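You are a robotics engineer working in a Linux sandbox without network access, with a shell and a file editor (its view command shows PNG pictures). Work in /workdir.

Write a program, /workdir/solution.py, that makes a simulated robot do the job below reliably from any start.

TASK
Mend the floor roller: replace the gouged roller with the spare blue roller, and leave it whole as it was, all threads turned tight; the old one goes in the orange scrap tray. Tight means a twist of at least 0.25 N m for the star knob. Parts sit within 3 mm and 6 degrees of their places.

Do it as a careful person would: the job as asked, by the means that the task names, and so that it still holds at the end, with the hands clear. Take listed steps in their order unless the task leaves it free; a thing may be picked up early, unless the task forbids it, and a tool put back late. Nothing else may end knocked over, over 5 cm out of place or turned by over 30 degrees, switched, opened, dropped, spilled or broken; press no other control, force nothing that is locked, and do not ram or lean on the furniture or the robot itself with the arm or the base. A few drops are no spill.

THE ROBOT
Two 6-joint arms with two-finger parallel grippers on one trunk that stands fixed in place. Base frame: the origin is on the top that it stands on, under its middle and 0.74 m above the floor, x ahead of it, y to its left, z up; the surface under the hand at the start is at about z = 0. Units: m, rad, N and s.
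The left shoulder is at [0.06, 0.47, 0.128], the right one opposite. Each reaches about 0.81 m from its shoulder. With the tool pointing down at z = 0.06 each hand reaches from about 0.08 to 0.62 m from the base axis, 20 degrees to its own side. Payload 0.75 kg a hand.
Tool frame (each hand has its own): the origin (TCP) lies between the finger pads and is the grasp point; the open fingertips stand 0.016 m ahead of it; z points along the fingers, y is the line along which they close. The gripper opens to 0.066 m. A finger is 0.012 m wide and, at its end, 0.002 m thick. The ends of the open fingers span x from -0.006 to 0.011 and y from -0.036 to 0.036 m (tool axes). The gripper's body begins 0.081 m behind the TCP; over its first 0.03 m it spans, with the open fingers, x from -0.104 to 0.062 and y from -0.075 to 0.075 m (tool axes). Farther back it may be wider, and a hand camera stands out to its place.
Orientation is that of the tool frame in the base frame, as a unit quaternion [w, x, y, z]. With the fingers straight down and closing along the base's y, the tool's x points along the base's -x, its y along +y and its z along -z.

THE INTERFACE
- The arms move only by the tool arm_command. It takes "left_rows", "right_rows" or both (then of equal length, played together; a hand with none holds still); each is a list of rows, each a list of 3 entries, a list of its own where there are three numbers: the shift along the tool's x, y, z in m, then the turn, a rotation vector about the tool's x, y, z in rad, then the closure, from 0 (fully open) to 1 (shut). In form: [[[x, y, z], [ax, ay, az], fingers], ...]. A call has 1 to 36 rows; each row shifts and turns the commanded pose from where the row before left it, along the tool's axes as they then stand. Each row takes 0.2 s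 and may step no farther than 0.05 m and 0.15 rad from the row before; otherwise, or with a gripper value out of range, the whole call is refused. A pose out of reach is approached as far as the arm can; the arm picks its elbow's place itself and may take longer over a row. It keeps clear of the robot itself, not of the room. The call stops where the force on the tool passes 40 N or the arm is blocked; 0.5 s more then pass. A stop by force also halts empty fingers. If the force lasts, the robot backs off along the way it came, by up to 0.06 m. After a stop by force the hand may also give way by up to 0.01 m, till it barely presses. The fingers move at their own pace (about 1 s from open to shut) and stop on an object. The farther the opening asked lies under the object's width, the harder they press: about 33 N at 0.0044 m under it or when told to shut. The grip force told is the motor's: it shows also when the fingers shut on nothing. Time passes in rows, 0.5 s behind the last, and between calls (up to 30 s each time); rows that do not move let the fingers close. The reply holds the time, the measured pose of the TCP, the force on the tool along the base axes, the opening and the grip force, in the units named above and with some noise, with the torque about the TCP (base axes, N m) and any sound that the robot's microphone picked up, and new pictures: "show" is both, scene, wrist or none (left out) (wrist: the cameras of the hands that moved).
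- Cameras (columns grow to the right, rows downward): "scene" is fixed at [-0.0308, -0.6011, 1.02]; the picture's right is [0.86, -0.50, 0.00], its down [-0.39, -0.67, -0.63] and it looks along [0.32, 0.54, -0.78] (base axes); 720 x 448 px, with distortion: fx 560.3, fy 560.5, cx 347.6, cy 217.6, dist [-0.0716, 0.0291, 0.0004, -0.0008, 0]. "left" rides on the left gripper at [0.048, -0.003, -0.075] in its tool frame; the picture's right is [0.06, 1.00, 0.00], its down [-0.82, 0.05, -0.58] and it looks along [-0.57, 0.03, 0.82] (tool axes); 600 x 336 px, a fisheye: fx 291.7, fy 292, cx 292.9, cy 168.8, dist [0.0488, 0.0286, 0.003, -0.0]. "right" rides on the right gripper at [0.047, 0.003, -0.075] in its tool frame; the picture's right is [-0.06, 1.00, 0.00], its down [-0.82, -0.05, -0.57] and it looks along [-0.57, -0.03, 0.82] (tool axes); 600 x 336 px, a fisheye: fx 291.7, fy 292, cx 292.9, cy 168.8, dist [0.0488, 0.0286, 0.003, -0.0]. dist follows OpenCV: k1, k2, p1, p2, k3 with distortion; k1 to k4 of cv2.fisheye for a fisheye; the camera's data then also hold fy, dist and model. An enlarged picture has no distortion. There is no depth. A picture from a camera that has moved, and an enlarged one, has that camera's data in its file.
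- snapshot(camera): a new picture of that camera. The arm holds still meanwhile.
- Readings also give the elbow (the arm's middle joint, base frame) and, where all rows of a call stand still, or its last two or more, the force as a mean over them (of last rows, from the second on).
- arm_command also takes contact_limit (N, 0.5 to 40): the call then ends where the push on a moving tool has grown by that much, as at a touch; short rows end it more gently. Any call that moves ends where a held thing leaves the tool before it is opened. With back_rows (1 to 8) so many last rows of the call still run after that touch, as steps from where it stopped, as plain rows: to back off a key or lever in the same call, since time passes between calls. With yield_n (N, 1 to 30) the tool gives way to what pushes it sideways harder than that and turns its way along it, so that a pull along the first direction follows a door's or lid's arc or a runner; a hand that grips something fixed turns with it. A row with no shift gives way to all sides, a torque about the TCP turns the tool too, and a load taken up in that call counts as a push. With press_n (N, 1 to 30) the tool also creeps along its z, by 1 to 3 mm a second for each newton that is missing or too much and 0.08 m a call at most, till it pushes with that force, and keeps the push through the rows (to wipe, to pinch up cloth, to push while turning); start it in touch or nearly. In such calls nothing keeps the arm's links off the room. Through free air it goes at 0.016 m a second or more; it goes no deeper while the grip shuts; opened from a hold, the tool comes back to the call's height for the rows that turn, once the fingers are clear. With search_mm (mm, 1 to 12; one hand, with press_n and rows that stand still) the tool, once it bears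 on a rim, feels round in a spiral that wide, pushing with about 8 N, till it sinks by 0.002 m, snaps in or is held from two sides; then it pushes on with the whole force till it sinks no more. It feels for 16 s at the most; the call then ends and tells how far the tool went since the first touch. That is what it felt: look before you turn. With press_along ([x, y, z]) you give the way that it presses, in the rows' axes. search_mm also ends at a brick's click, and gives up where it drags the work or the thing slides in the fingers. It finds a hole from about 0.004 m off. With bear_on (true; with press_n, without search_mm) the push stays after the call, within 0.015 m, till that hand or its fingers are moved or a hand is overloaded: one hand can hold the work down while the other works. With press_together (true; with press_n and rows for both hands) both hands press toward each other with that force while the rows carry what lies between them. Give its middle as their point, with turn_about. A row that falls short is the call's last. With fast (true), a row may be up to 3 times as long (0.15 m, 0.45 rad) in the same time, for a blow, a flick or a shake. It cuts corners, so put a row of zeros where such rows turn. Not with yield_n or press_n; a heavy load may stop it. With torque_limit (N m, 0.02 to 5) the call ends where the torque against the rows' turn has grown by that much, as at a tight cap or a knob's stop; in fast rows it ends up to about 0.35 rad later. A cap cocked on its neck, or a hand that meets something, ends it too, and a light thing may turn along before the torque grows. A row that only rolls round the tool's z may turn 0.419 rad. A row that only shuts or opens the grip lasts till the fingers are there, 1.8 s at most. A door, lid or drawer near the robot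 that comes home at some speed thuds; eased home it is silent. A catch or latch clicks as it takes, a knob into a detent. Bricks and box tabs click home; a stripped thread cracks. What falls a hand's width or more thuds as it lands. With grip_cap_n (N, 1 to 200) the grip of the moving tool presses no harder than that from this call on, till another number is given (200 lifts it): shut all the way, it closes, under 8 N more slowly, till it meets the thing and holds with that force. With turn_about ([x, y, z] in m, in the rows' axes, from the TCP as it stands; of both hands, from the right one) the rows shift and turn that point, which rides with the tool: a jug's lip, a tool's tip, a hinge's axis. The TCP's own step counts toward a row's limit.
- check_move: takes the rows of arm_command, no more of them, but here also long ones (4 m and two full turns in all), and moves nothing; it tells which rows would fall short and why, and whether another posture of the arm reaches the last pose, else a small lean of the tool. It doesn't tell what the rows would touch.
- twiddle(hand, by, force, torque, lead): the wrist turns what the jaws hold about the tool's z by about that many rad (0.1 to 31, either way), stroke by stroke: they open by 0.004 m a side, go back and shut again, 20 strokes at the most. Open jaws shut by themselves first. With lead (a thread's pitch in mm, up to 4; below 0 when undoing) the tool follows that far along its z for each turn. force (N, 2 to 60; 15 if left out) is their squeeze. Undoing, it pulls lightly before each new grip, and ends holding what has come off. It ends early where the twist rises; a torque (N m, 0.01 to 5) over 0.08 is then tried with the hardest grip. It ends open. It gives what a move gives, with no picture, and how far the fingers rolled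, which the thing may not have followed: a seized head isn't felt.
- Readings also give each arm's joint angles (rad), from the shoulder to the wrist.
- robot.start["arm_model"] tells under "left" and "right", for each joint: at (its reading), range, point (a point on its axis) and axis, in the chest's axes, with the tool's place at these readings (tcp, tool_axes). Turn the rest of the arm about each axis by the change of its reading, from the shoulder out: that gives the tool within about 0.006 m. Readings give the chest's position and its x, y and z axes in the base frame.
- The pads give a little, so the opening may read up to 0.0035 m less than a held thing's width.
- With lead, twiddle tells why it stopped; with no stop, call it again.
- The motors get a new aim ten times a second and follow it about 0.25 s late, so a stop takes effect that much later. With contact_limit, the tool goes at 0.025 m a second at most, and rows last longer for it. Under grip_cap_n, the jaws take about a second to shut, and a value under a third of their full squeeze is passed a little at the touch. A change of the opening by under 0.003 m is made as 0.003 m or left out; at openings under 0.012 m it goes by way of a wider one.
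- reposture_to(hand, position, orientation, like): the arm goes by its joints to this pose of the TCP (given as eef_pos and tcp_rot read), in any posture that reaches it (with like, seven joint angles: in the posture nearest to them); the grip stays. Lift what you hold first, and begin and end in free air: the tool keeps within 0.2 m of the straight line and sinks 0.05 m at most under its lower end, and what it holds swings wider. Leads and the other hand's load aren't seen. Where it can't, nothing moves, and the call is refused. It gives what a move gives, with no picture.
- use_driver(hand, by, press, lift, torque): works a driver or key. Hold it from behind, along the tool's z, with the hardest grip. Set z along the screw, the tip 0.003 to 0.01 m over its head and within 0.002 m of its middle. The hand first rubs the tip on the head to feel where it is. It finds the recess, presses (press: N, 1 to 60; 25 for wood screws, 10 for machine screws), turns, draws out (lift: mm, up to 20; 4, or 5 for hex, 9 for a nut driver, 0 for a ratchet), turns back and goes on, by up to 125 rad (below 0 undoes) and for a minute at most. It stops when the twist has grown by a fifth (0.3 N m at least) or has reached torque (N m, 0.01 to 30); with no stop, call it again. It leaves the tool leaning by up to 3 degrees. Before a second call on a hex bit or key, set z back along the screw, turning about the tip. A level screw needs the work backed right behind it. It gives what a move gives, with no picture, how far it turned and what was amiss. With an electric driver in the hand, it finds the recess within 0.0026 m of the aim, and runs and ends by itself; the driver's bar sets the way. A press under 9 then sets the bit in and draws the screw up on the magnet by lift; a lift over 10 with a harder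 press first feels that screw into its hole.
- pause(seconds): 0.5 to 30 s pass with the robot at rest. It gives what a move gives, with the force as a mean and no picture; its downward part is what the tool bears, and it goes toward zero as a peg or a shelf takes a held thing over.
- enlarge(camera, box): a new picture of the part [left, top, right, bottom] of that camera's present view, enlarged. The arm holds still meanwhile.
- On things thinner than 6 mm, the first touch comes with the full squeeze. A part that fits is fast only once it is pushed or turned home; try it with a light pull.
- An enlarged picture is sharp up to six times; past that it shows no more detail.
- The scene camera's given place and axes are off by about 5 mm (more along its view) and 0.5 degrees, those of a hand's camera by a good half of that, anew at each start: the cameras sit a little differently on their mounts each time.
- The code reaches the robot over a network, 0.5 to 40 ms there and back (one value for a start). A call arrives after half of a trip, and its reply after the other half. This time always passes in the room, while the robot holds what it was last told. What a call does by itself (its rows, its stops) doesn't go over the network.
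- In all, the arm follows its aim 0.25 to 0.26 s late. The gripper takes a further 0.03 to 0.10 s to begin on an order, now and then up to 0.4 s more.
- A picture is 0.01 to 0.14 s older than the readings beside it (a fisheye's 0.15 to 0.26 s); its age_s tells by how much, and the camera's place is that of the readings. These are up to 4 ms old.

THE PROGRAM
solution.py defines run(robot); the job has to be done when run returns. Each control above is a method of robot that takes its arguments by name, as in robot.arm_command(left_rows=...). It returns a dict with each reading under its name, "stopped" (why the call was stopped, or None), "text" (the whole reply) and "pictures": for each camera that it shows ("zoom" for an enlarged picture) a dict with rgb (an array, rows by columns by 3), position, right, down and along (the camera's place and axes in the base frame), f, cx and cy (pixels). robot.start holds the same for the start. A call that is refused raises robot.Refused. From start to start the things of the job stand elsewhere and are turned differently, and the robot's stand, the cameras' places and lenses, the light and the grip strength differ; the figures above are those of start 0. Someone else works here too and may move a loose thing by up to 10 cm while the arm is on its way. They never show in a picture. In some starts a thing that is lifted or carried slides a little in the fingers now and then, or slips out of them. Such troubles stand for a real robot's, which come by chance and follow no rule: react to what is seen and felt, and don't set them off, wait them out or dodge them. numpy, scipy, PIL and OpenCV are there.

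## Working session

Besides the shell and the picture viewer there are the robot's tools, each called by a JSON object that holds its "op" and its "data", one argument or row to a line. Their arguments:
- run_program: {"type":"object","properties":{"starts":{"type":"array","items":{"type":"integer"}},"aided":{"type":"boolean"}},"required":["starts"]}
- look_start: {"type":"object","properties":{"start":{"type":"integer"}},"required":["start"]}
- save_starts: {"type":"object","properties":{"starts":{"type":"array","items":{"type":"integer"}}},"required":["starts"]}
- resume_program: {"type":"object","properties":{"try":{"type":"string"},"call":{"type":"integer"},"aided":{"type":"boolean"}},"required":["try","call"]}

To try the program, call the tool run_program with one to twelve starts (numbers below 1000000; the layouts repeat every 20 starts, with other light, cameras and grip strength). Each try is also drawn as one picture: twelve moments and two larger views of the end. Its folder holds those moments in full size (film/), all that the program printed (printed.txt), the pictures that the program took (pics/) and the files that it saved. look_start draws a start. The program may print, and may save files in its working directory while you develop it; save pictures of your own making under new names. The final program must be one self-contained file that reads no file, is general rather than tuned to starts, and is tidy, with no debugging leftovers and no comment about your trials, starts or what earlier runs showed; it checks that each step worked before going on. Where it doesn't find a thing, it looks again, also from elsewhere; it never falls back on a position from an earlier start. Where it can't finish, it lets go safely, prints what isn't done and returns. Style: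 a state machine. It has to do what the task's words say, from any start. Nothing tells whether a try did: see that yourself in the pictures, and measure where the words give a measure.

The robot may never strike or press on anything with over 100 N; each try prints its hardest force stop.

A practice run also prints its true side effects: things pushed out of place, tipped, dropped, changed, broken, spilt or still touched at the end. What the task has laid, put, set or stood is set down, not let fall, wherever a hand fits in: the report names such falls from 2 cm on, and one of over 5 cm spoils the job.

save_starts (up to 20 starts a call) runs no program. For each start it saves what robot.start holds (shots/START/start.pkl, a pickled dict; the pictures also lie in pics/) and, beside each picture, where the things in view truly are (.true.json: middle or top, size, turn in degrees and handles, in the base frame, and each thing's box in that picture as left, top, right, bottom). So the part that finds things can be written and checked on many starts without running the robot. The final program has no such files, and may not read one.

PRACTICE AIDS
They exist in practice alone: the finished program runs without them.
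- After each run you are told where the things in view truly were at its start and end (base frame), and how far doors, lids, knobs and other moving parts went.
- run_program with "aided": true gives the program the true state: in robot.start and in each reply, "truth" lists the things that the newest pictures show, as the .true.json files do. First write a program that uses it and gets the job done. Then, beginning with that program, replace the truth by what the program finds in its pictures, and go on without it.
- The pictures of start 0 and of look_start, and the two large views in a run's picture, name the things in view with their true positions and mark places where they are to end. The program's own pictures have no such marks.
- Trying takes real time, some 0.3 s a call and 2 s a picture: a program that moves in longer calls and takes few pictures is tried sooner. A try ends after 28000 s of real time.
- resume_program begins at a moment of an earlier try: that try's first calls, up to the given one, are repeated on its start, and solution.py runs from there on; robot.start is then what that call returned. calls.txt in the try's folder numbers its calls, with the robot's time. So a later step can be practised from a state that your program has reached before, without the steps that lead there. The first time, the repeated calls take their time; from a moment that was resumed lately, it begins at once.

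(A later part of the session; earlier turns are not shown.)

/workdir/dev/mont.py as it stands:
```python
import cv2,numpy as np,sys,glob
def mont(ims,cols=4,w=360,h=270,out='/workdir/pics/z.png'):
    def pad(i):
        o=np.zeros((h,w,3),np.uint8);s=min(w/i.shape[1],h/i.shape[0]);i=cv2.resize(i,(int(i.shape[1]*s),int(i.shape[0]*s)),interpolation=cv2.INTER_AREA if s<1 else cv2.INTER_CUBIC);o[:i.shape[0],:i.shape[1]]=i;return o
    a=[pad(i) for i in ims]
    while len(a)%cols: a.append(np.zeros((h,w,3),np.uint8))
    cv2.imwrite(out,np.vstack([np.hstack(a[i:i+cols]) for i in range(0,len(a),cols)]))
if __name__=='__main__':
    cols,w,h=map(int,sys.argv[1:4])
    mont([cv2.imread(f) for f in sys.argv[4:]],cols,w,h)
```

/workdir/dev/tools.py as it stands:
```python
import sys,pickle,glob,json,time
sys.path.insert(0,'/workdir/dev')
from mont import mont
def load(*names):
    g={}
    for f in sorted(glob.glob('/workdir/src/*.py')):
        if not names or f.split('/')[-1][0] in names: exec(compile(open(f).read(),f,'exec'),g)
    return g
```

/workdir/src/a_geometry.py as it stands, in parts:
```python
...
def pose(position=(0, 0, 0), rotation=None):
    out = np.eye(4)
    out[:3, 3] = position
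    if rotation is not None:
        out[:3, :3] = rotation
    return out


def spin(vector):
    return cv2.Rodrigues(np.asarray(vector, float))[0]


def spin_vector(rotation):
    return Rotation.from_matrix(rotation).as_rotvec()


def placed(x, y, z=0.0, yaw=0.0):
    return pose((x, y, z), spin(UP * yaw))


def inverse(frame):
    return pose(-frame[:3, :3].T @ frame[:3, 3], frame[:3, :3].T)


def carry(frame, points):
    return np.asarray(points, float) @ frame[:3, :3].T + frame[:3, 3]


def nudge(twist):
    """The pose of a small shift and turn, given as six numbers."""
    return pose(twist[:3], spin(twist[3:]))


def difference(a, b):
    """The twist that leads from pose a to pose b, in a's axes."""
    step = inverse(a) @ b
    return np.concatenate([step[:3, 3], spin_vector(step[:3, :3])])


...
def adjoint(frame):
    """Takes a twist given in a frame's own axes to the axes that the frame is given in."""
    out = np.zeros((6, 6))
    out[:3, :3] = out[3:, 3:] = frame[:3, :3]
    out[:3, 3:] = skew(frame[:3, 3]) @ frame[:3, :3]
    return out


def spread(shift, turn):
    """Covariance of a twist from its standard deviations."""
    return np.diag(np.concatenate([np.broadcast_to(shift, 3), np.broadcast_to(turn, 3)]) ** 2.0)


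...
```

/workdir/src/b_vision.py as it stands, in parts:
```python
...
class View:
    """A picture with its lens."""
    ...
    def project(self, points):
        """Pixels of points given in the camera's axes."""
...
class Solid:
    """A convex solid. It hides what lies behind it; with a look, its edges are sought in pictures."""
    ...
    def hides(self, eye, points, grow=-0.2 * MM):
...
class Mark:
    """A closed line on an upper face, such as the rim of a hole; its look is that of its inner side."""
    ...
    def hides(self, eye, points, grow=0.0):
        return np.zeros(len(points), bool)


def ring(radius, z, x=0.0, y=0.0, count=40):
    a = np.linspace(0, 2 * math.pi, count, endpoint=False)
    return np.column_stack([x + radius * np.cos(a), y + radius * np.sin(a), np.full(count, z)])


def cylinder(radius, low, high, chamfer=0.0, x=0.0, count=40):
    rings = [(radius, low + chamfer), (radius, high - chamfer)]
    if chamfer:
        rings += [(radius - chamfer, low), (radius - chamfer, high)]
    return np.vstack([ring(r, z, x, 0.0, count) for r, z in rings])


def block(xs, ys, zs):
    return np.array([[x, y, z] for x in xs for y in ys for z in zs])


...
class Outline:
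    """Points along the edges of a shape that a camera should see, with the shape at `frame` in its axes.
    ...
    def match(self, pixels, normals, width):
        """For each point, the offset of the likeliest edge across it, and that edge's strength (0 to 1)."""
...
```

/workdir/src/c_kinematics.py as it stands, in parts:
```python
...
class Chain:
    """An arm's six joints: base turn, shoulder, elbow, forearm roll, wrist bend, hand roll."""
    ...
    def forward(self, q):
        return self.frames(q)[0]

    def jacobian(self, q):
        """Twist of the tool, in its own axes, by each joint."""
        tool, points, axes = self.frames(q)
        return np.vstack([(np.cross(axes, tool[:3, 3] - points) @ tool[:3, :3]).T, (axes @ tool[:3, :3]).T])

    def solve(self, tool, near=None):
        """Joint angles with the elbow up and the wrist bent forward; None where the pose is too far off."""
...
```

```bash
cd /workdir
cat > src/d_shapes.py <<'E'


# ---------------------------------------------------------------- the shapes of the work (m)

def knob_ring(z, inset=0.0):
    a = np.linspace(0, 2 * math.pi, 48, endpoint=False)
    radius = 0.0188 + 0.0012 * np.cos(6 * a) - inset
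    return np.column_stack([radius * np.cos(a), radius * np.sin(a), np.full(48, z)])


def lying(points, z):
    """Turns an upright cylinder so that it lies along x at height z."""
    return points[:, ::-1] + [0, 0, z]


def moved(shape, frame, seen=True):
    """A copy of a shape at another place; one that is not seen only hides."""
    return [Solid(carry(frame, s.corners), s.look if seen else None, s.creases) if isinstance(s, Solid)
            else Mark(carry(frame, s.corners), s.look if seen else None) for s in shape]


PIN_X, POST_TOP, STUD_TOP = 0.042, 0.211, 0.230

# Loose parts have their origin under the middle of the hole that takes the axle.
ROLLER = [Solid(cylinder(0.025, 0, 0.058, 0.002), 'blue'), Mark(ring(0.0068, 0.058, count=24), 'dark')]
SPACER = [Solid(cylinder(0.019, 0, 0.008, 0.0005), 'bright'), Mark(ring(0.0068, 0.008, count=24), 'any')]
PLATE = [Solid(block((-0.016, 0.058), (-0.016, 0.016), (0, 0.008)), 'any', True),
         Mark(ring(0.0046, 0.008, 0.0, count=24), 'any'), Mark(ring(0.0046, 0.008, PIN_X, count=24), 'any')]
KNOB = [Solid(np.vstack([knob_ring(0.0114, 0.0027), knob_ring(0.0141), knob_ring(0.0253), knob_ring(0.028, 0.0027)]), 'any'),
        Solid(cylinder(0.0097, 0, 0.014, count=24), 'any')]

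# The roller's frame in its wooden jig: origin on the table under the axle, x along the handle.
FRAME = [Solid(block((-0.045, 0.2), (-0.05, 0.05), (0, 0.0116)), 'bright', True),
         Solid(block((-0.028, 0.05), (-0.029, 0.029), (0.011, 0.019))),
         Solid(block((0.038, 0.075), (-0.03, 0.03), (0.011, 0.052))),
         Solid(block((0.16, 0.18), (-0.03, 0.03), (0.011, 0.1284))[[0, 2, 4, 6, 1, 3, 5, 7]] * [1, 1, 0.8]),
         Solid(block((0.16, 0.18), (0.0115, 0.03), (0.011, 0.1284)), 'bright', True),
         Solid(block((0.16, 0.18), (-0.03, -0.0115), (0.011, 0.1284)), 'bright', True),
         Solid(lying(cylinder(0.011, 0.05, 0.22, count=24), 0.115), 'any'),
         Solid(lying(cylinder(0.018, 0.2, 0.315, count=16), 0.115)),
         Solid(block((0.034, 0.0577), (-0.0157, 0.0157), (0.012, POST_TOP)), 'any', True),
         Solid(cylinder(0.004, 0.21, 0.221, 0.001, PIN_X, 24), 'any'),
         Solid(cylinder(0.006, 0.02, POST_TOP, 0.001, count=24), 'any'),
         Solid(cylinder(0.004, 0.209, STUD_TOP, 0.001, count=24), 'any'),
         Solid(cylinder(0.025, 0.02, 0.078, 0.002), 'blue'),
         Solid(cylinder(0.019, 0.078, 0.086, 0.0005), 'bright')]


def finger_shape(opening):
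    """The two fingers in the tool's axes: the pointed ends, and the thick roots that only hide."""
    end = np.vstack([block((0.0086, -0.0011), (0, 0.0027), (0.016,)), block((0.0196, -0.0213), (0.0056, 0.0276), (-0.04,))])
    root = np.array([[x, y, z] for y in (0.003, 0.03)
                     for x, z in ((0.023, -0.03), (0.032, -0.045), (0.032, -0.07), (-0.03, -0.07), (-0.019, -0.035))])
    return [Solid((corners + [0, opening / 2, 0]) * [1, side, 1], look)
            for side in (1, -1) for corners, look in ((end, 'any'), (root, None))]
E
sed -i 's/Solid(block((0.16, 0.18), (-0.03, 0.03), (0.011, 0.1284))\[\[0, 2, 4, 6, 1, 3, 5, 7\]\] \* \[1, 1, 0.8\]),/Solid(block((0.1597, 0.1803), (-0.029, 0.029), (0.011, 0.104))),/' src/d_shapes.py
cat > src/e_arm.py <<'E'


# ---------------------------------------------------------------- an arm

OPEN = 0.066


class Setback(Exception):
    """A step did not work out; the job is taken up again from a fresh look."""


def tool_axes(heading, tilt):
    """The tool leaning by `tilt` from straight down toward `heading`, with its camera on the upper side."""
    z = np.array([math.sin(tilt) * math.cos(heading), math.sin(tilt) * math.sin(heading), -math.cos(tilt)])
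    y = np.array([math.sin(heading), -math.cos(heading), 0.0])
    return np.column_stack([np.cross(y, z), y, z])


def line(a, b, step, turn=0.1, about=(0, 0, 0)):
    """Poses from a (left out) to b, along which the tool's point `about` goes straight."""
    begin, end = carry(a, about), carry(b, about)
    twist = spin_vector(a[:3, :3].T @ b[:3, :3])
    count = max(1, math.ceil(max(np.linalg.norm(end - begin) / step, np.linalg.norm(twist) / turn)))
    return [pose(begin + (end - begin) * s, a[:3, :3] @ spin(twist * s)) @ pose(-np.asarray(about, float))
            for s in np.arange(1, count + 1) / count]


class Arm:
    """Drives one arm to true poses, allowing for the errors of its readings and for the friction of its joints.

    `errors` holds the joints' zero errors, their passing play, and a twist of the camera on its mount."""

    BAND = np.array([4.5, 9.0, 7.5, 4.0, 4.0, 3.0]) * 1e-3
    PLAY = np.array([0.08, 0.1, 0.1, 0.2, 0.15, 0.2]) * DEG

    def __init__(self, robot, name):
        self.robot, self.name = robot, name
        self.chain = Chain(robot.start, name)
        self.take(robot.start)
        self.command = self.read.copy()
        self.aim = self.q.copy()
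        self.lead = np.array([-self.BAND, self.BAND])
        self.width = OPEN
        self.lens = View(robot.start['pictures'][name])
        self.told_mount = inverse(self.read) @ self.lens.told
        self.errors = np.zeros(18)
        self.seen_at = self.q.copy()

    def take(self, reply):
        w, x, y, z = reply[self.name + '_tcp_rot']
        self.read = pose(reply[self.name + '_eef_pos'], Rotation.from_quat([x, y, z, w]).as_matrix())
        q = np.array(reply[self.name + '_joint angles'])[[0, 1, 3, 4, 5, 6]]
        weight = np.array([10.0, 10, 10, 1, 1, 1])
        slopes = self.chain.jacobian(q) * weight[:, None]
        miss = difference(self.chain.forward(q), self.read) * weight
        self.q = q + np.linalg.solve(slopes.T @ slopes + np.eye(6), slopes.T @ miss)
        self.opening = reply[self.name + '_opening']
        self.squeeze = reply[self.name + '_gripper_force']
        self.force = np.array(reply[self.name + '_contact_force'])
        self.moment = np.array(reply[self.name + '_moment'])
        self.reply = reply

    @property
    def offsets(self):
        return self.errors[:6] + self.errors[6:12]

    @property
    def tool(self):
        return self.chain.forward(self.q + self.offsets)

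    @property
    def mount(self):
        return self.told_mount @ nudge(self.errors[12:])

    @property
    def camera(self):
        return self.tool @ self.mount

    def posture(self, tool, near=None):
        """The joint readings at which the tool truly has this pose."""
        q = self.chain.solve(tool, near)
        return None if q is None else q - self.offsets

    def play(self, aims, rest=0, **options):
        """Sends the joints' aims as rows; returns why the arm stopped, if it did."""
        rows, closure = [], 1 - self.width / OPEN
        for aim in aims:
            for target in line(self.command, self.chain.forward(aim), 0.045, 0.14):
                step = difference(self.command, target)
                rows.append([step[:3].tolist(), step[3:].tolist(), closure])
                self.command = target
            self.aim = aim
        rows += [[[0, 0, 0], [0, 0, 0], closure]] * rest
        for first in range(0, len(rows), 36):
            self.take(self.robot.arm_command(**{self.name + '_rows': rows[first:first + 36]}, **options))
            if self.reply['stopped']:
                self.resume()
                return self.reply['stopped']
        return None

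    def resume(self):
        """Takes the present pose for the commanded one, after a call that moved the arm by itself."""
        self.aim = self.q + self.lead.mean(axis=0)
        self.command = self.chain.forward(self.aim)

    def drive(self, postures, rest=0, **options):
        """Goes through postures, with each joint's aim ahead of it by the lead that overcomes its friction."""
        aims, last, way = [], self.q, np.zeros(6)
        lead = np.clip(self.aim - self.q, *self.lead)
        for q in postures:
            going = np.abs(q - last) > 0.0006
            way = np.where(going, np.sign(q - last), way)
            lead = np.where(going, np.where(way > 0, self.lead[1], self.lead[0]), lead)
            last = np.where(going, q, last)
            aims.append(last + lead)
        return self.play(aims, rest, **options), way

    def learn(self, way):
        """Notes the leads at which the joints have come to rest in free air."""
        change = (self.aim - self.q - np.where(way > 0, self.lead[1], self.lead[0])) * np.abs(way)
        self.lead += np.where([way < 0, way > 0], 0.9, 0.5) * change
        middle, half = self.lead.mean(axis=0), np.clip((self.lead[1] - self.lead[0]) / 2, 0.5 * self.BAND, 1.6 * self.BAND)
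        self.lead = np.array([middle - half, middle + half])

    def postures(self, poses):
        out = [self.q]
        for tool in poses:
            out.append(self.posture(tool, out[-1]))
            if out[-1] is None:
                raise Setback('a pose is out of the %s arm\'s reach' % self.name)
        return out[1:]

    def move(self, target, step=0.02, turn=0.1, rest=0, free=True, **options):
        """Moves the tool straight to a pose."""
        stopped, way = self.drive(self.postures(line(self.tool, target, step, turn)), rest, **options)
        if stopped:
            raise Setback('the %s arm was stopped: %s' % (self.name, stopped))
        if free:
            self.learn(way)

    def settle(self, target, within=0.5 * MM, point=(0, 0, 0), tries=8):
        """Corrects the pose in small steps until the tool's `point` is where the target has it."""
        for _ in range(tries):
            miss = difference(self.tool @ pose(point), target @ pose(point))
            askew = np.linalg.norm(miss[3:]) > 0.6 * DEG
            if np.linalg.norm(miss[:3]) < within and not askew:
                break
            slopes = adjoint(pose(-np.asarray(point, float))) @ self.chain.jacobian(self.q + self.offsets)
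            weight = np.array([1, 1, 1, 0.1, 0.1, 0.1])
            best = None
            for joints in ([0, 1, 2, 3, 4, 5],) if askew else ([0], [1], [2], [0, 1], [0, 2], [1, 2], [0, 1, 2]):
                weight[3:] = 0.1 if askew else 0.0
                step = np.zeros(6)
                rows = slopes[:, joints] * weight[:, None]
                step[joints] = np.linalg.solve(rows.T @ rows + 1e-5 * np.eye(len(joints)), rows.T @ (miss * weight))
                cost = np.linalg.norm((miss - slopes @ step) * weight) + 0.15 * MM * len(joints)
                if best is None or cost < best[0]:
                    best = cost, step
            self.learn(self.drive([self.q + best[1]])[1])

    def grip(self, width, **options):
        """Sets the fingers' opening."""
        self.width = float(np.clip(width, 0, OPEN))
        self.play([], 2, **options)


# ---------------------------------------------------------------- what is known of arms and jig

class Calibration:
    """A Kalman filter over both arms' errors and the jig's place (x, y, z, yaw)."""

    def __init__(self, arms):
        self.arms = arms
        self.place = np.zeros(4)
        arm = np.concatenate([np.array([1.0, 0.6, 0.7, 2.5, 2.0, 2.0]) * DEG, Arm.PLAY, [2.2 * MM] * 3, [0.2 * DEG] * 3])
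        self.covariance = np.diag(np.concatenate([arm, arm, [0.02, 0.02, 1 * MM, 5 * DEG]]) ** 2)

    @property
    def jig(self):
        return placed(*self.place)

    def state(self):
        return np.concatenate([arm.errors for arm in self.arms] + [self.place])

    def adopt(self, state):
        self.arms[0].errors, self.arms[1].errors, self.place = np.split(state.copy(), [18, 36])

    def age(self, arm):
        """The joints' play changes as the arm moves."""
        keep = math.exp(-0.05 - np.linalg.norm(arm.q - arm.seen_at) / 0.6)
        part = np.arange(6, 12) + 18 * self.arms.index(arm)
        arm.errors[6:12] *= keep
        self.covariance[part] *= keep
        self.covariance[:, part] *= keep
        self.covariance[part, part] += (1 - keep ** 2) * Arm.PLAY ** 2
        arm.seen_at = arm.q.copy()

    def slopes(self, predict):
        """A predicted frame, and its twist by each number of the state."""
        state, frame, out = self.state(), predict(), np.zeros((6, 40))
        for index in range(40):
            self.adopt(state + 1e-6 * (np.arange(40) == index))
            out[:, index] = difference(frame, predict()) / 1e-6
        self.adopt(state)
        return frame, out

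    def expect(self, predict):
        frame, slopes = self.slopes(predict)
        return frame, slopes @ self.covariance @ slopes.T

    def update(self, predict, fit, floor):
        noise = np.linalg.inv(fit.information + np.eye(6)) + floor
        before = self.state()
        for _ in range(3):
            frame, slopes = self.slopes(predict)
            gain = self.covariance @ slopes.T @ np.linalg.inv(slopes @ self.covariance @ slopes.T + noise)
            self.adopt(before + gain @ (difference(frame, fit.frame) + slopes @ (self.state() - before)))
        self.covariance -= gain @ slopes @ self.covariance
        self.covariance = (self.covariance + self.covariance.T) / 2
E
cat > dev/debug.py <<'E'


# ---- development hooks
import pickle as _pickle, time as _time
_LOG=open('log.txt','w',buffering=1);_N=[0];_CALLS=[0]
np.set_printoptions(suppress=True,linewidth=220,precision=4)
def log(*a): print('[%d]'%_CALLS[0],*a,file=_LOG)
class _Spy:
    def __init__(s,r): s._r=r;s.start=r.start;s.Refused=r.Refused
    def __getattr__(s,k):
        f=getattr(s._r,k)
        def g(**kw):
            _CALLS[0]+=1
            r=f(**kw)
            extra=[l for l in r['text'].split('\n') if not l.startswith(('left_','right_','chest','t:','left joints','right joints')) and 'times; it has' not in l]
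            if extra or r['stopped']: log('   reply',k,r.get('t'),r['stopped'],extra)
            return r
        return g
def _draw(view,items,gamma=0.7):
    im=np.ascontiguousarray((255*(view.rgb[:,:,::-1]/255.)**gamma).astype(np.uint8))
    for shape,frame,others in items:
        o=Outline(view,shape,frame,others)
        if len(o.points)==0: continue
        px,n,_=o.lay(frame);off,st=o.match(px,n,1.2)
        for p,d,s in zip(px,off,st):
            cv2.circle(im,tuple(int(round(v*16)) for v in p),16,(0,255,0) if abs(d)<1.2 and s>0.4 else (0,0,255),-1,cv2.LINE_AA,4)
    return im
_locate=locate
def locate(view,shape,prior,covariance,others=(),**kw):
    f=_locate(view,shape,prior,covariance,others,**kw);_N[0]+=1
    name=next((k for k,v in globals().items() if v is shape),'shape%d'%len(shape))
    d=difference(prior,f.frame)
    log('   fit',_N[0],name,'score %.2f n %d'%(f.score,f.count),'moved',(d[:3]*1e3).round(1),(d[3:]/DEG).round(1))
    im=_draw(view,[(shape,f.frame,others)]);cv2.putText(im,'%d c%d %s %.2f'%(_N[0],_CALLS[0],name,f.score),(5,20),0,0.7,(0,255,255),2)
    cv2.imwrite('fit%03d.jpg'%_N[0],im,[1,85])
    return f
def rep(a,tag='',target=None,point=(0,0,0)):
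    T=a.tool;s=''
    if target is not None: s='miss %s %s'%(((carry(T,point)-carry(target,point))*1e3).round(1),(spin_vector(T[:3,:3]@target[:3,:3].T)/DEG).round(1))
    log(tag,a.name,'t',a.reply['t'],'tcp',(T[:3,3]*1e3).round(1),s,'lead',((a.aim-a.q)*1e3).round(0),'F',a.force,'M',a.moment,'w %.1f g %.0f'%(a.opening*1e3,a.squeeze))
_run=run
def run(robot):
    t=_time.time()
    try: _run(_Spy(robot))
    finally: print('real %.0f s, calls %d'%(_time.time()-t,_CALLS[0]))
E
cat > dev/build.sh <<'E'
#!/bin/bash
# build.sh [extra main file] : dev build ; build.sh final : clean build
cd /workdir
if [ "$1" = final ]; then cat src/*.py > solution.py
elif [ -n "$1" ]; then cat src/*.py "$@" dev/debug.py > solution.py
else cat src/*.py dev/debug.py > solution.py; fi
python3 -m py_compile solution.py && wc -l solution.py
E
chmod +x dev/build.sh
cat > dev/x_common.py <<'E'

def take_look(arm, points, margin=12):
    uv = arm.lens.project(carry(inverse(arm.camera), points))
    lo, hi = np.clip(uv.min(0) - margin, 0, arm.lens.size - 40), np.clip(uv.max(0) + margin, 40, arm.lens.size)
    return View(arm.robot.enlarge(camera=arm.name, box=[int(v) for v in (*lo, *hi)])['pictures']['zoom'])
def fingers_of(arm): return (finger_shape(arm.opening), inverse(arm.mount), 1.0 * MM)
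def see_fingers(cal, arm):
    F = finger_shape(arm.opening)
    v = take_look(arm, F[0].corners[:4].tolist() + F[2].corners[:4].tolist() + [[-0.015, 0, -0.02]], 45)
    pred = lambda: inverse(arm.mount)
    fr, cov = cal.expect(pred)
    f = locate(v, F, fr, cov * 2 + spread(.3 * MM, .05 * DEG))
    cal.update(pred, f, spread(.2 * MM, .1 * DEG))
def see_jig(cal, arm, shape, others=()):
    cal.age(arm)
    v = take_look(arm, carry(cal.jig, np.vstack([block((-.045, .2), (-.05, .05), (0,)), block((-.025, .058), (-.025, .025), (.23,))])))
    pred = lambda: inverse(arm.camera) @ cal.jig
    fr, cov = cal.expect(pred)
    f = locate(v, shape, fr, cov * 2 + spread(1 * MM, .2 * DEG), [fingers_of(arm)] + list(others))
    cal.update(pred, f, adjoint(pose((0,0,.2))) @ spread(.15 * MM, .05 * DEG) @ adjoint(pose((0,0,.2))).T)
    log('cal', (arm.errors[:6] / DEG).round(2), (arm.errors[6:12] / DEG).round(2), (arm.errors[12:15] * 1e3).round(1), cal.place)
    return v
def swing(arm, T):
    q = arm.posture(T); n = int(np.ceil(np.abs(q - arm.q).max() / 0.1))
    arm.drive([arm.q + (q - arm.q) * s for s in np.arange(1, n + 1) / n], 1)
def at(p, h, t): return pose(p, tool_axes(h * DEG, t * DEG))
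def begin(robot):
    L, R = Arm(robot, 'left'), Arm(robot, 'right'); cal = Calibration([L, R])
    T = {t['name']: t for t in robot.start['truth']}
    A = np.array(T['gouged roller']['centre']) * [1, 1, 0]; cal.place[:2] = A[:2]
    return L, R, cal, A, T
def stack(n, knob=True):
    S = list(FRAME)
    for sh, z in ((ROLLER, .086), (SPACER, .144), (ROLLER, .152), (PLATE, .211))[:n]: S += moved(sh, placed(0, 0, z))
    if knob: S += moved(KNOB, placed(0, 0, .219), False)
    return S
E
cat > dev/x1.py <<'E'
def run(robot):
    L, R, cal, A, T = begin(robot)
    S = stack(4)
    swing(L, at(A + [-.04, .03, .33], -30, 40))
    see_fingers(cal, L); see_jig(cal, L, S)
    for d, h, t in (((-.02, .05, .29), -55, 55), ((-.03, 0, .29), 0, 45), ((-.0, .0, .29), -20, 15)):
        tg = at(A + d, h, t); L.move(tg, rest=1); rep(L, 'moved', tg); see_jig(cal, L, S)
    rng = np.random.default_rng(1)
    for i in range(8):
        tg = at(A + [0, 0, .285] + rng.normal(size=3) * (.01 if i % 2 else .002), -20, 15)
        L.move(tg); rep(L, 'moved', tg); c = _CALLS[0]
        L.settle(tg, .4 * MM); rep(L, ' settled %d' % (_CALLS[0] - c), tg)
        if i % 2: see_jig(cal, L, S)
    J = cal.jig
    tg = J @ at((0, 0, .275), -30, 0); L.move(tg); L.settle(tg); see_jig(cal, L, S)
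    J = cal.jig
    L.grip(.055)
    tg = J @ at((0, 0, .243), -30, 0); L.move(tg, .008); L.settle(tg); rep(L, 'at knob', tg)
    take_look(L, carry(J, block((-.03, .03), (-.03, .03), (.24,))))
    for i in range(12):
        r = robot.twiddle(hand='left', by=-3.14, force=20, lead=-1.25); L.take(r); rep(L, 'tw')
        log(take_look(L, carry(J, block((-.03, .03), (-.03, .03), (.24,)))) and '')
        if L.squeeze > 5: break
E
dev/build.sh dev/x_common.py dev/x1.py
```

```text
825 solution.py
```

{"op": "run_program", "data": {
  "starts": [1],
  "aided": true
}}

```text
start 1: the program ran to its end; ended at 126 s after 95 calls; force stops 0; side effects: none; picture: runs/006_start1/film.png
truly, at the start (base frame, m): blue roller middle [0.25, 0.1, 0.049], turned -90.0 degrees; nylon spacer middle [0.25, 0.1, 0.082], turned -90.0 degrees; spare blue roller middle [0.285, -0.016, 0.029], turned -58.0 degrees; nylon spacer middle [0.25, 0.1, 0.148], turned -90.0 degrees; blue roller middle [0.25, 0.1, 0.181], turned -90.0 degrees; side plate bar middle [0.271, 0.1, 0.215], turned -90.0 degrees; star knob middle [0.25, 0.1, 0.233], turned -90.0 degrees; gouged roller middle [0.25, 0.1, 0.115], turned -90.0 degrees; scrap top [0.241, -0.163, 0.004], turned -126.0 degrees; hand roller frame middle [0.4, 0.1, 0.121], turned -90.0 degrees; roller leaflet middle [0.482, 0.433, 0.133], turned -90.0 degrees; orange scrap tray middle [0.241, -0.163, 0.015], turned -126.0 degrees
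truly, at the end (base frame, m): blue roller middle [0.25, 0.1, 0.049], turned -90.0 degrees; nylon spacer middle [0.25, 0.1, 0.082], turned -90.0 degrees; spare blue roller middle [0.285, -0.016, 0.029], turned -58.0 degrees; nylon spacer middle [0.25, 0.1, 0.148], turned -90.0 degrees; blue roller middle [0.25, 0.1, 0.181], turned -90.0 degrees; side plate bar middle [0.271, 0.1, 0.215], turned -90.0 degrees; star knob middle [0.25, 0.1, 0.234], turned -151.0 degrees; gouged roller middle [0.25, 0.1, 0.115], turned -90.0 degrees; scrap top [0.241, -0.163, 0.004], turned -126.0 degrees; hand roller frame middle [0.399, 0.1, 0.121], turned -90.0 degrees; orange scrap tray middle [0.241, -0.163, 0.015], turned -126.0 degrees; roller leaflet middle [0.482, 0.433, 0.133], turned -90.0 degrees
real 114 s, calls 95
```

```bash
cd /workdir; cut -c1-260 runs/006_start1/log.txt
```

```text
[2]    fit 1 shape4 score 0.96 n 67 moved [-1.1 -2.2  0.3] [-0.3  0.2  0.2]
[3]    fit 2 shape25 score 0.71 n 873 moved [-8.8 -5.  -1.9] [-1.2  2.1  1.8]
[3] cal [ 0.18  0.12  0.15 -1.79  0.16 -1.05] [ 0.    0.    0.   -0.01  0.   -0.01] [ 2.5 -0.7 -0.7] [0.2566 0.1027 0.     0.0212]
[4] moved left t 9.7 tcp [229.8 150.8 289.4] miss [-0.2  0.8 -0.6] [-0.1 -0.2  0.3] lead [ -9.  -6.   2.  20.  -3. -21.] F [ 2.4 -7.9  3.7] M [0.28 0.01 0.08] w 65.9 g 0
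[5]    fit 3 shape25 score 0.60 n 801 moved [-5.  -0.7 -1.2] [ 0.2  0.8 -0.5]
[5] cal [ 0.03  0.02  0.13 -1.3  -0.47 -2.35] [-0.02  0.03  0.02 -0.07  0.01 -0.02] [ 2.9 -0.  -0.1] [ 0.2543  0.1     0.0002 -0.0012]
[6] moved left t 12.9 tcp [217.   99.9 285.9] miss [-3.  -0.1 -4.1] [ 1.   0.5 -0.5] lead [ -2.   6. -14.   9.   1.   2.] F [ 0.6  9.5 -4.6] M [-0.06 -0.14 -0.11] w 65.9 g 0
[7]    fit 4 shape25 score 0.75 n 683 moved [ 1.8  1.9 -0.2] [ 0.  -0.2 -0.1]
[7] cal [-0.04 -0.17  0.05 -1.19 -0.17 -2.43] [ 0.04  0.03 -0.04  0.09  0.03  0.04] [3.7 2.2 0.3] [0.2527 0.1023 0.0005 0.0012]
[8] moved left t 15.3 tcp [251.3  99.7 290. ] miss [ 1.3 -0.3 -0. ] [-0.3  0.  -0.2] lead [ -6.   8. -16.   6.   7.  -5.] F [-4.1 10.2 -7.8] M [-0.1  -0.15  0.04] w 65.9 g 0
[9]    fit 5 shape25 score 0.86 n 426 moved [-0.5 -1.  -1.1] [-0.1  0.2 -0.2]
[9] cal [-0.02 -0.37  0.18 -1.32 -0.03 -2.19] [ 0.03 -0.03 -0.02 -0.1   0.06  0.09] [4.1 2.5 0.8] [0.2525 0.1035 0.0001 0.0047]
[10] moved left t 16.4 tcp [251.2 101.1 287.5] miss [ 0.6 -0.5  1.8] [ 0.  -0.1 -0.1] lead [  1. -11.  10.   7.  -8.  -3.] F [ 3.5 -9.   6.5] M [0.29 0.03 0.06] w 65.9 g 0
[18]  settled 8 left t 22.1 tcp [250.5 101.7 286.9] miss [-0.2  0.1  1.3] [-0.1 -0.1 -0.3] lead [-9.  4. -9.  7. -1. -1.] F [-4.3  7.7 -6. ] M [0.18 0.09 0.01] w 65.9 g 0
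[19] moved left t 22.9 tcp [236.7 109.2 289.2] miss [-0.2  0.2 -0.3] [ 0.2 -0.1  0. ] lead [ -4. -18.   8.   3.   1.  -0.] F [  4.5 -11.3   5.4] M [-0.33 -0.02 -0.1 ] w 65.9 g 0
[27]  settled 8 left t 28.7 tcp [237.2 109.  288.4] miss [ 0.2 -0.1 -1. ] [-0.3 -0.  -0.3] lead [-7.  4. -9.  6.  3. -3.] F [-3.3  8.9 -7.5] M [-0.13 -0.07 -0.04] w 65.9 g 0
[28]    fit 6 shape25 score 0.83 n 393 moved [1.5 0.5 0.2] [ 0.  -0.1  0.4]
[28] cal [-0.02 -0.36  0.12 -1.27  0.02 -2.26] [ 0.06 -0.01 -0.01  0.04  0.03 -0.07] [4.1 2.5 1. ] [0.2525 0.1034 0.0002 0.0048]
[29] moved left t 29.8 tcp [249.  101.9 285.6] miss [ 0.1  0.7 -0.1] [0.2 0.2 0. ] lead [-5.  5. -8.  2. -1. -2.] F [-4.3  9.2 -6.8] M [-0.24 -0.1   0.  ] w 65.9 g 0
[37]  settled 8 left t 35.6 tcp [248.3 101.1 285.8] miss [-0.6 -0.   0. ] [-0.   0.1 -0.1] lead [ -7. -18.   4.   3.  -1.  -2.] F [ 4.  -9.   1.7] M [-0.17 -0.02 -0.01] w 65.9 g 0
[38] moved left t 36.5 tcp [253.5  99.5 290. ] miss [ 0.5 -0.8 -0.5] [ 0.  -0.1  0.2] lead [-7.  0. -5.  6. -1. -7.] F [-3.4  7.6 -5.6] M [-0.06 -0.12  0.01] w 65.9 g 0
[46]  settled 8 left t 42.3 tcp [254.  100.3 289.2] miss [ 1.  -0.  -1.3] [-0.  -0.  -0.1] lead [ -3.   3. -10.   3.  -2.   1.] F [-4.3  9.3 -6.8] M [ 0.   -0.08  0.02] w 65.9 g 0
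[47]    fit 7 shape25 score 0.87 n 378 moved [ 0.3 -0.5  0.1] [-0.1  0.1  0.2]
[47] cal [-0.02 -0.39  0.12 -1.28  0.07 -2.24] [ 0.1   0.01 -0.    0.02  0.04 -0.14] [4.2 2.5 1.2] [0.2525 0.1036 0.0002 0.006 ]
[48] moved left t 43.5 tcp [248.9  97.6 284.6] miss [ 0.4 -2.   0.5] [-0.1 -0.1 -0.2] lead [  0. -19.   8.   2.  -9.   3.] F [  5.7 -12.9   6.5] M [ 0.19  0.16 -0.01] w 65.9 g 0
[50]  settled 2 left t 45.0 tcp [248.2  99.8 284. ] miss [-0.3  0.2 -0. ] [-0.2 -0.2 -0. ] lead [ -7. -14.   3.   4.  -2.  -2.] F [  4.4 -13.1   5.6] M [ 0.23  0.15 -0.02] w 65.9 g 0
[51] moved left t 45.7 tcp [257.2  99.7 281.8] miss [ 1.2 -0.7 -0.3] [-0.  -0.1  0.1] lead [-5.  3. -4. 12. -8. -5.] F [-5.2  9.9 -4.6] M [0.28 0.03 0.11] w 65.9 g 0
[59]  settled 8 left t 51.5 tcp [256.3 100.  282.6] miss [ 0.3 -0.4  0.5] [-0.4  0.2 -0.2] lead [  0. -18.   7.   4.  -4.   0.] F [ 1.6 -5.6  0.2] M [-0.2  -0.11 -0.02] w 65.9 g 0
[60]    fit 8 shape25 score 0.88 n 388 moved [-1.3 -0.2 -0.2] [ 0.   0.  -0.2]
[60] cal [-0.02 -0.38  0.13 -1.29  0.03 -2.23] [ 0.04  0.01 -0.02 -0.09  0.03 -0.1 ] [4.2 2.5 1. ] [0.2525 0.1035 0.0003 0.0056]
[61] moved left t 52.5 tcp [247.7  99.3 285.4] miss [-0.7 -0.1  0.4] [-0.1  0.  -0.3] lead [ -1. -16.  -7.   1.   1.   7.] F [ 2.6 -4.4 -3.1] M [-0.23  0.   -0.1 ] w 65.9 g 0
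[69]  settled 8 left t 58.7 tcp [247.9  99.2 284.7] miss [-0.5 -0.2 -0.3] [ 0.2 -0.1  0.1] lead [ -7. -20.   2.   6.  -3.  -2.] F [ 2.8 -8.7  2.3] M [0.03 0.14 0.01] w 65.9 g 0
[70] moved left t 59.4 tcp [247.2 112.3 296.9] miss [-0.1 -0.6  1.8] [-0.5 -0.   0.1] lead [ -7. -19.   6.   9.   2.  -6.] F [  4.1 -11.4   4.9] M [-0.23 -0.23  0.  ] w 65.9 g 0
[78]  settled 8 left t 65.4 tcp [247.1 113.1 297.1] miss [-0.2  0.1  2. ] [-0.4 -0.1 -0.1] lead [ -1. -15.   3.  -1.  -4.  -4.] F [ 4.2 -9.   4.4] M [0.15 0.21 0.03] w 65.9 g 0
[79]    fit 9 shape25 score 0.86 n 415 moved [0.3 0.7 0.2] [ 0.1 -0.1  0. ]
[79] cal [-0.02 -0.37  0.13 -1.28  0.02 -2.24] [ 0.03  0.01 -0.01 -0.03 -0.02 -0.07] [4.1 2.5 0.9] [0.2525 0.1035 0.0003 0.0054]
[83]    fit 10 shape25 score 0.73 n 435 moved [-0.1 -0.4  0.1] [-0.1  0.   0.1]
[83] cal [-0.01 -0.38  0.14 -1.29  0.03 -2.23] [ 0.01  0.02 -0.   -0.04  0.02 -0.1 ] [4.1 2.5 0.8] [0.2524 0.1036 0.0004 0.0055]
[88] at knob left t 73.5 tcp [252.3 103.6 243.6] miss [-0.1 -0.   0.2] [-0.  -0.3  0.2] lead [ -5. -21.  11.   6.  -4.  -2.] F [ 4.3 -8.7  1.6] M [-0.15 -0.09  0.02] w 55.1 g 0
[90]    reply twiddle 84.8 None ['fingers rolled: -3.142', 'strokes: 2']
[90] tw left t 84.8 tcp [251.7 104.7 244. ]  lead [   -5.   -18.     7.     5.    -5. -3135.] F [-0.3 -0.5  0.6] M [ 0.06 -0.1  -0.01] w 58.7 g 0
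[91] 
[92]    reply twiddle 121.4 the force on the tool changed by as much as was asked; the commanded pose is now the measured one ['stopped: the force on the tool changed by as much as was asked; the commanded pose is now the measured one', 'fingers rolled: -2.094
[92] tw left t 121.4 tcp [252.5 104.5 278.7]  lead [   -5.   -50.   170.     9.  -145. -5140.] F [-1.   4.1 -6.2] M [-0.22 -0.16 -0.01] w 65.5 g 0
[93] 
[94]    reply twiddle 125.6 the jaws are shut, and hold nothing ['fingers rolled: 0.0', 'strokes: 0', 'stopped: the jaws are shut, and hold nothing']
[94] tw left t 125.6 tcp [251.9 104.9 279.6]  lead [   -6.   -48.   170.     9.  -147. -5141.] F [ 0.   2.6 -4.7] M [-0.21 -0.15  0.01] w 0.0 g 7
[95] 
```

```bash
cd /workdir && ls && ls src dev runs && wc -l src/*.py dev/*.py && nproc && free -g
```

```text
__pycache__
dev
pics
runs
shots
solution.py
src
start0
dev:
F.pkl
P.pkl
build.sh
bundle.py
cal1.pkl
cal2.pkl
debug.py
draw.py
exp_base.py
model0.py
mont.py
t1.py
t2.py
t3.py
t4.py
t5.py
t6.py
tools.py
x1.py
x_common.py

runs:
002_start11
002_start13
003_start11
004_start1
005_start11
005_start4
005_start6
006_start1

src:
a_geometry.py
b_vision.py
c_kinematics.py
d_shapes.py
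e_arm.py
   85 src/a_geometry.py
  293 src/b_vision.py
   69 src/c_kinematics.py
   55 src/d_shapes.py
  219 src/e_arm.py
   37 dev/bundle.py
   45 dev/debug.py
   12 dev/draw.py
   47 dev/exp_base.py
   36 dev/model0.py
   10 dev/mont.py
   21 dev/t1.py
   20 dev/t2.py
   22 dev/t3.py
   11 dev/t4.py
   29 dev/t5.py
   21 dev/t6.py
    8 dev/tools.py
   23 dev/x1.py
   36 dev/x_common.py
 1099 total
2
               total        used        free      shared  buff/cache   available
Mem:               3           0           3           0           0           3
Swap:              0           0           0
```

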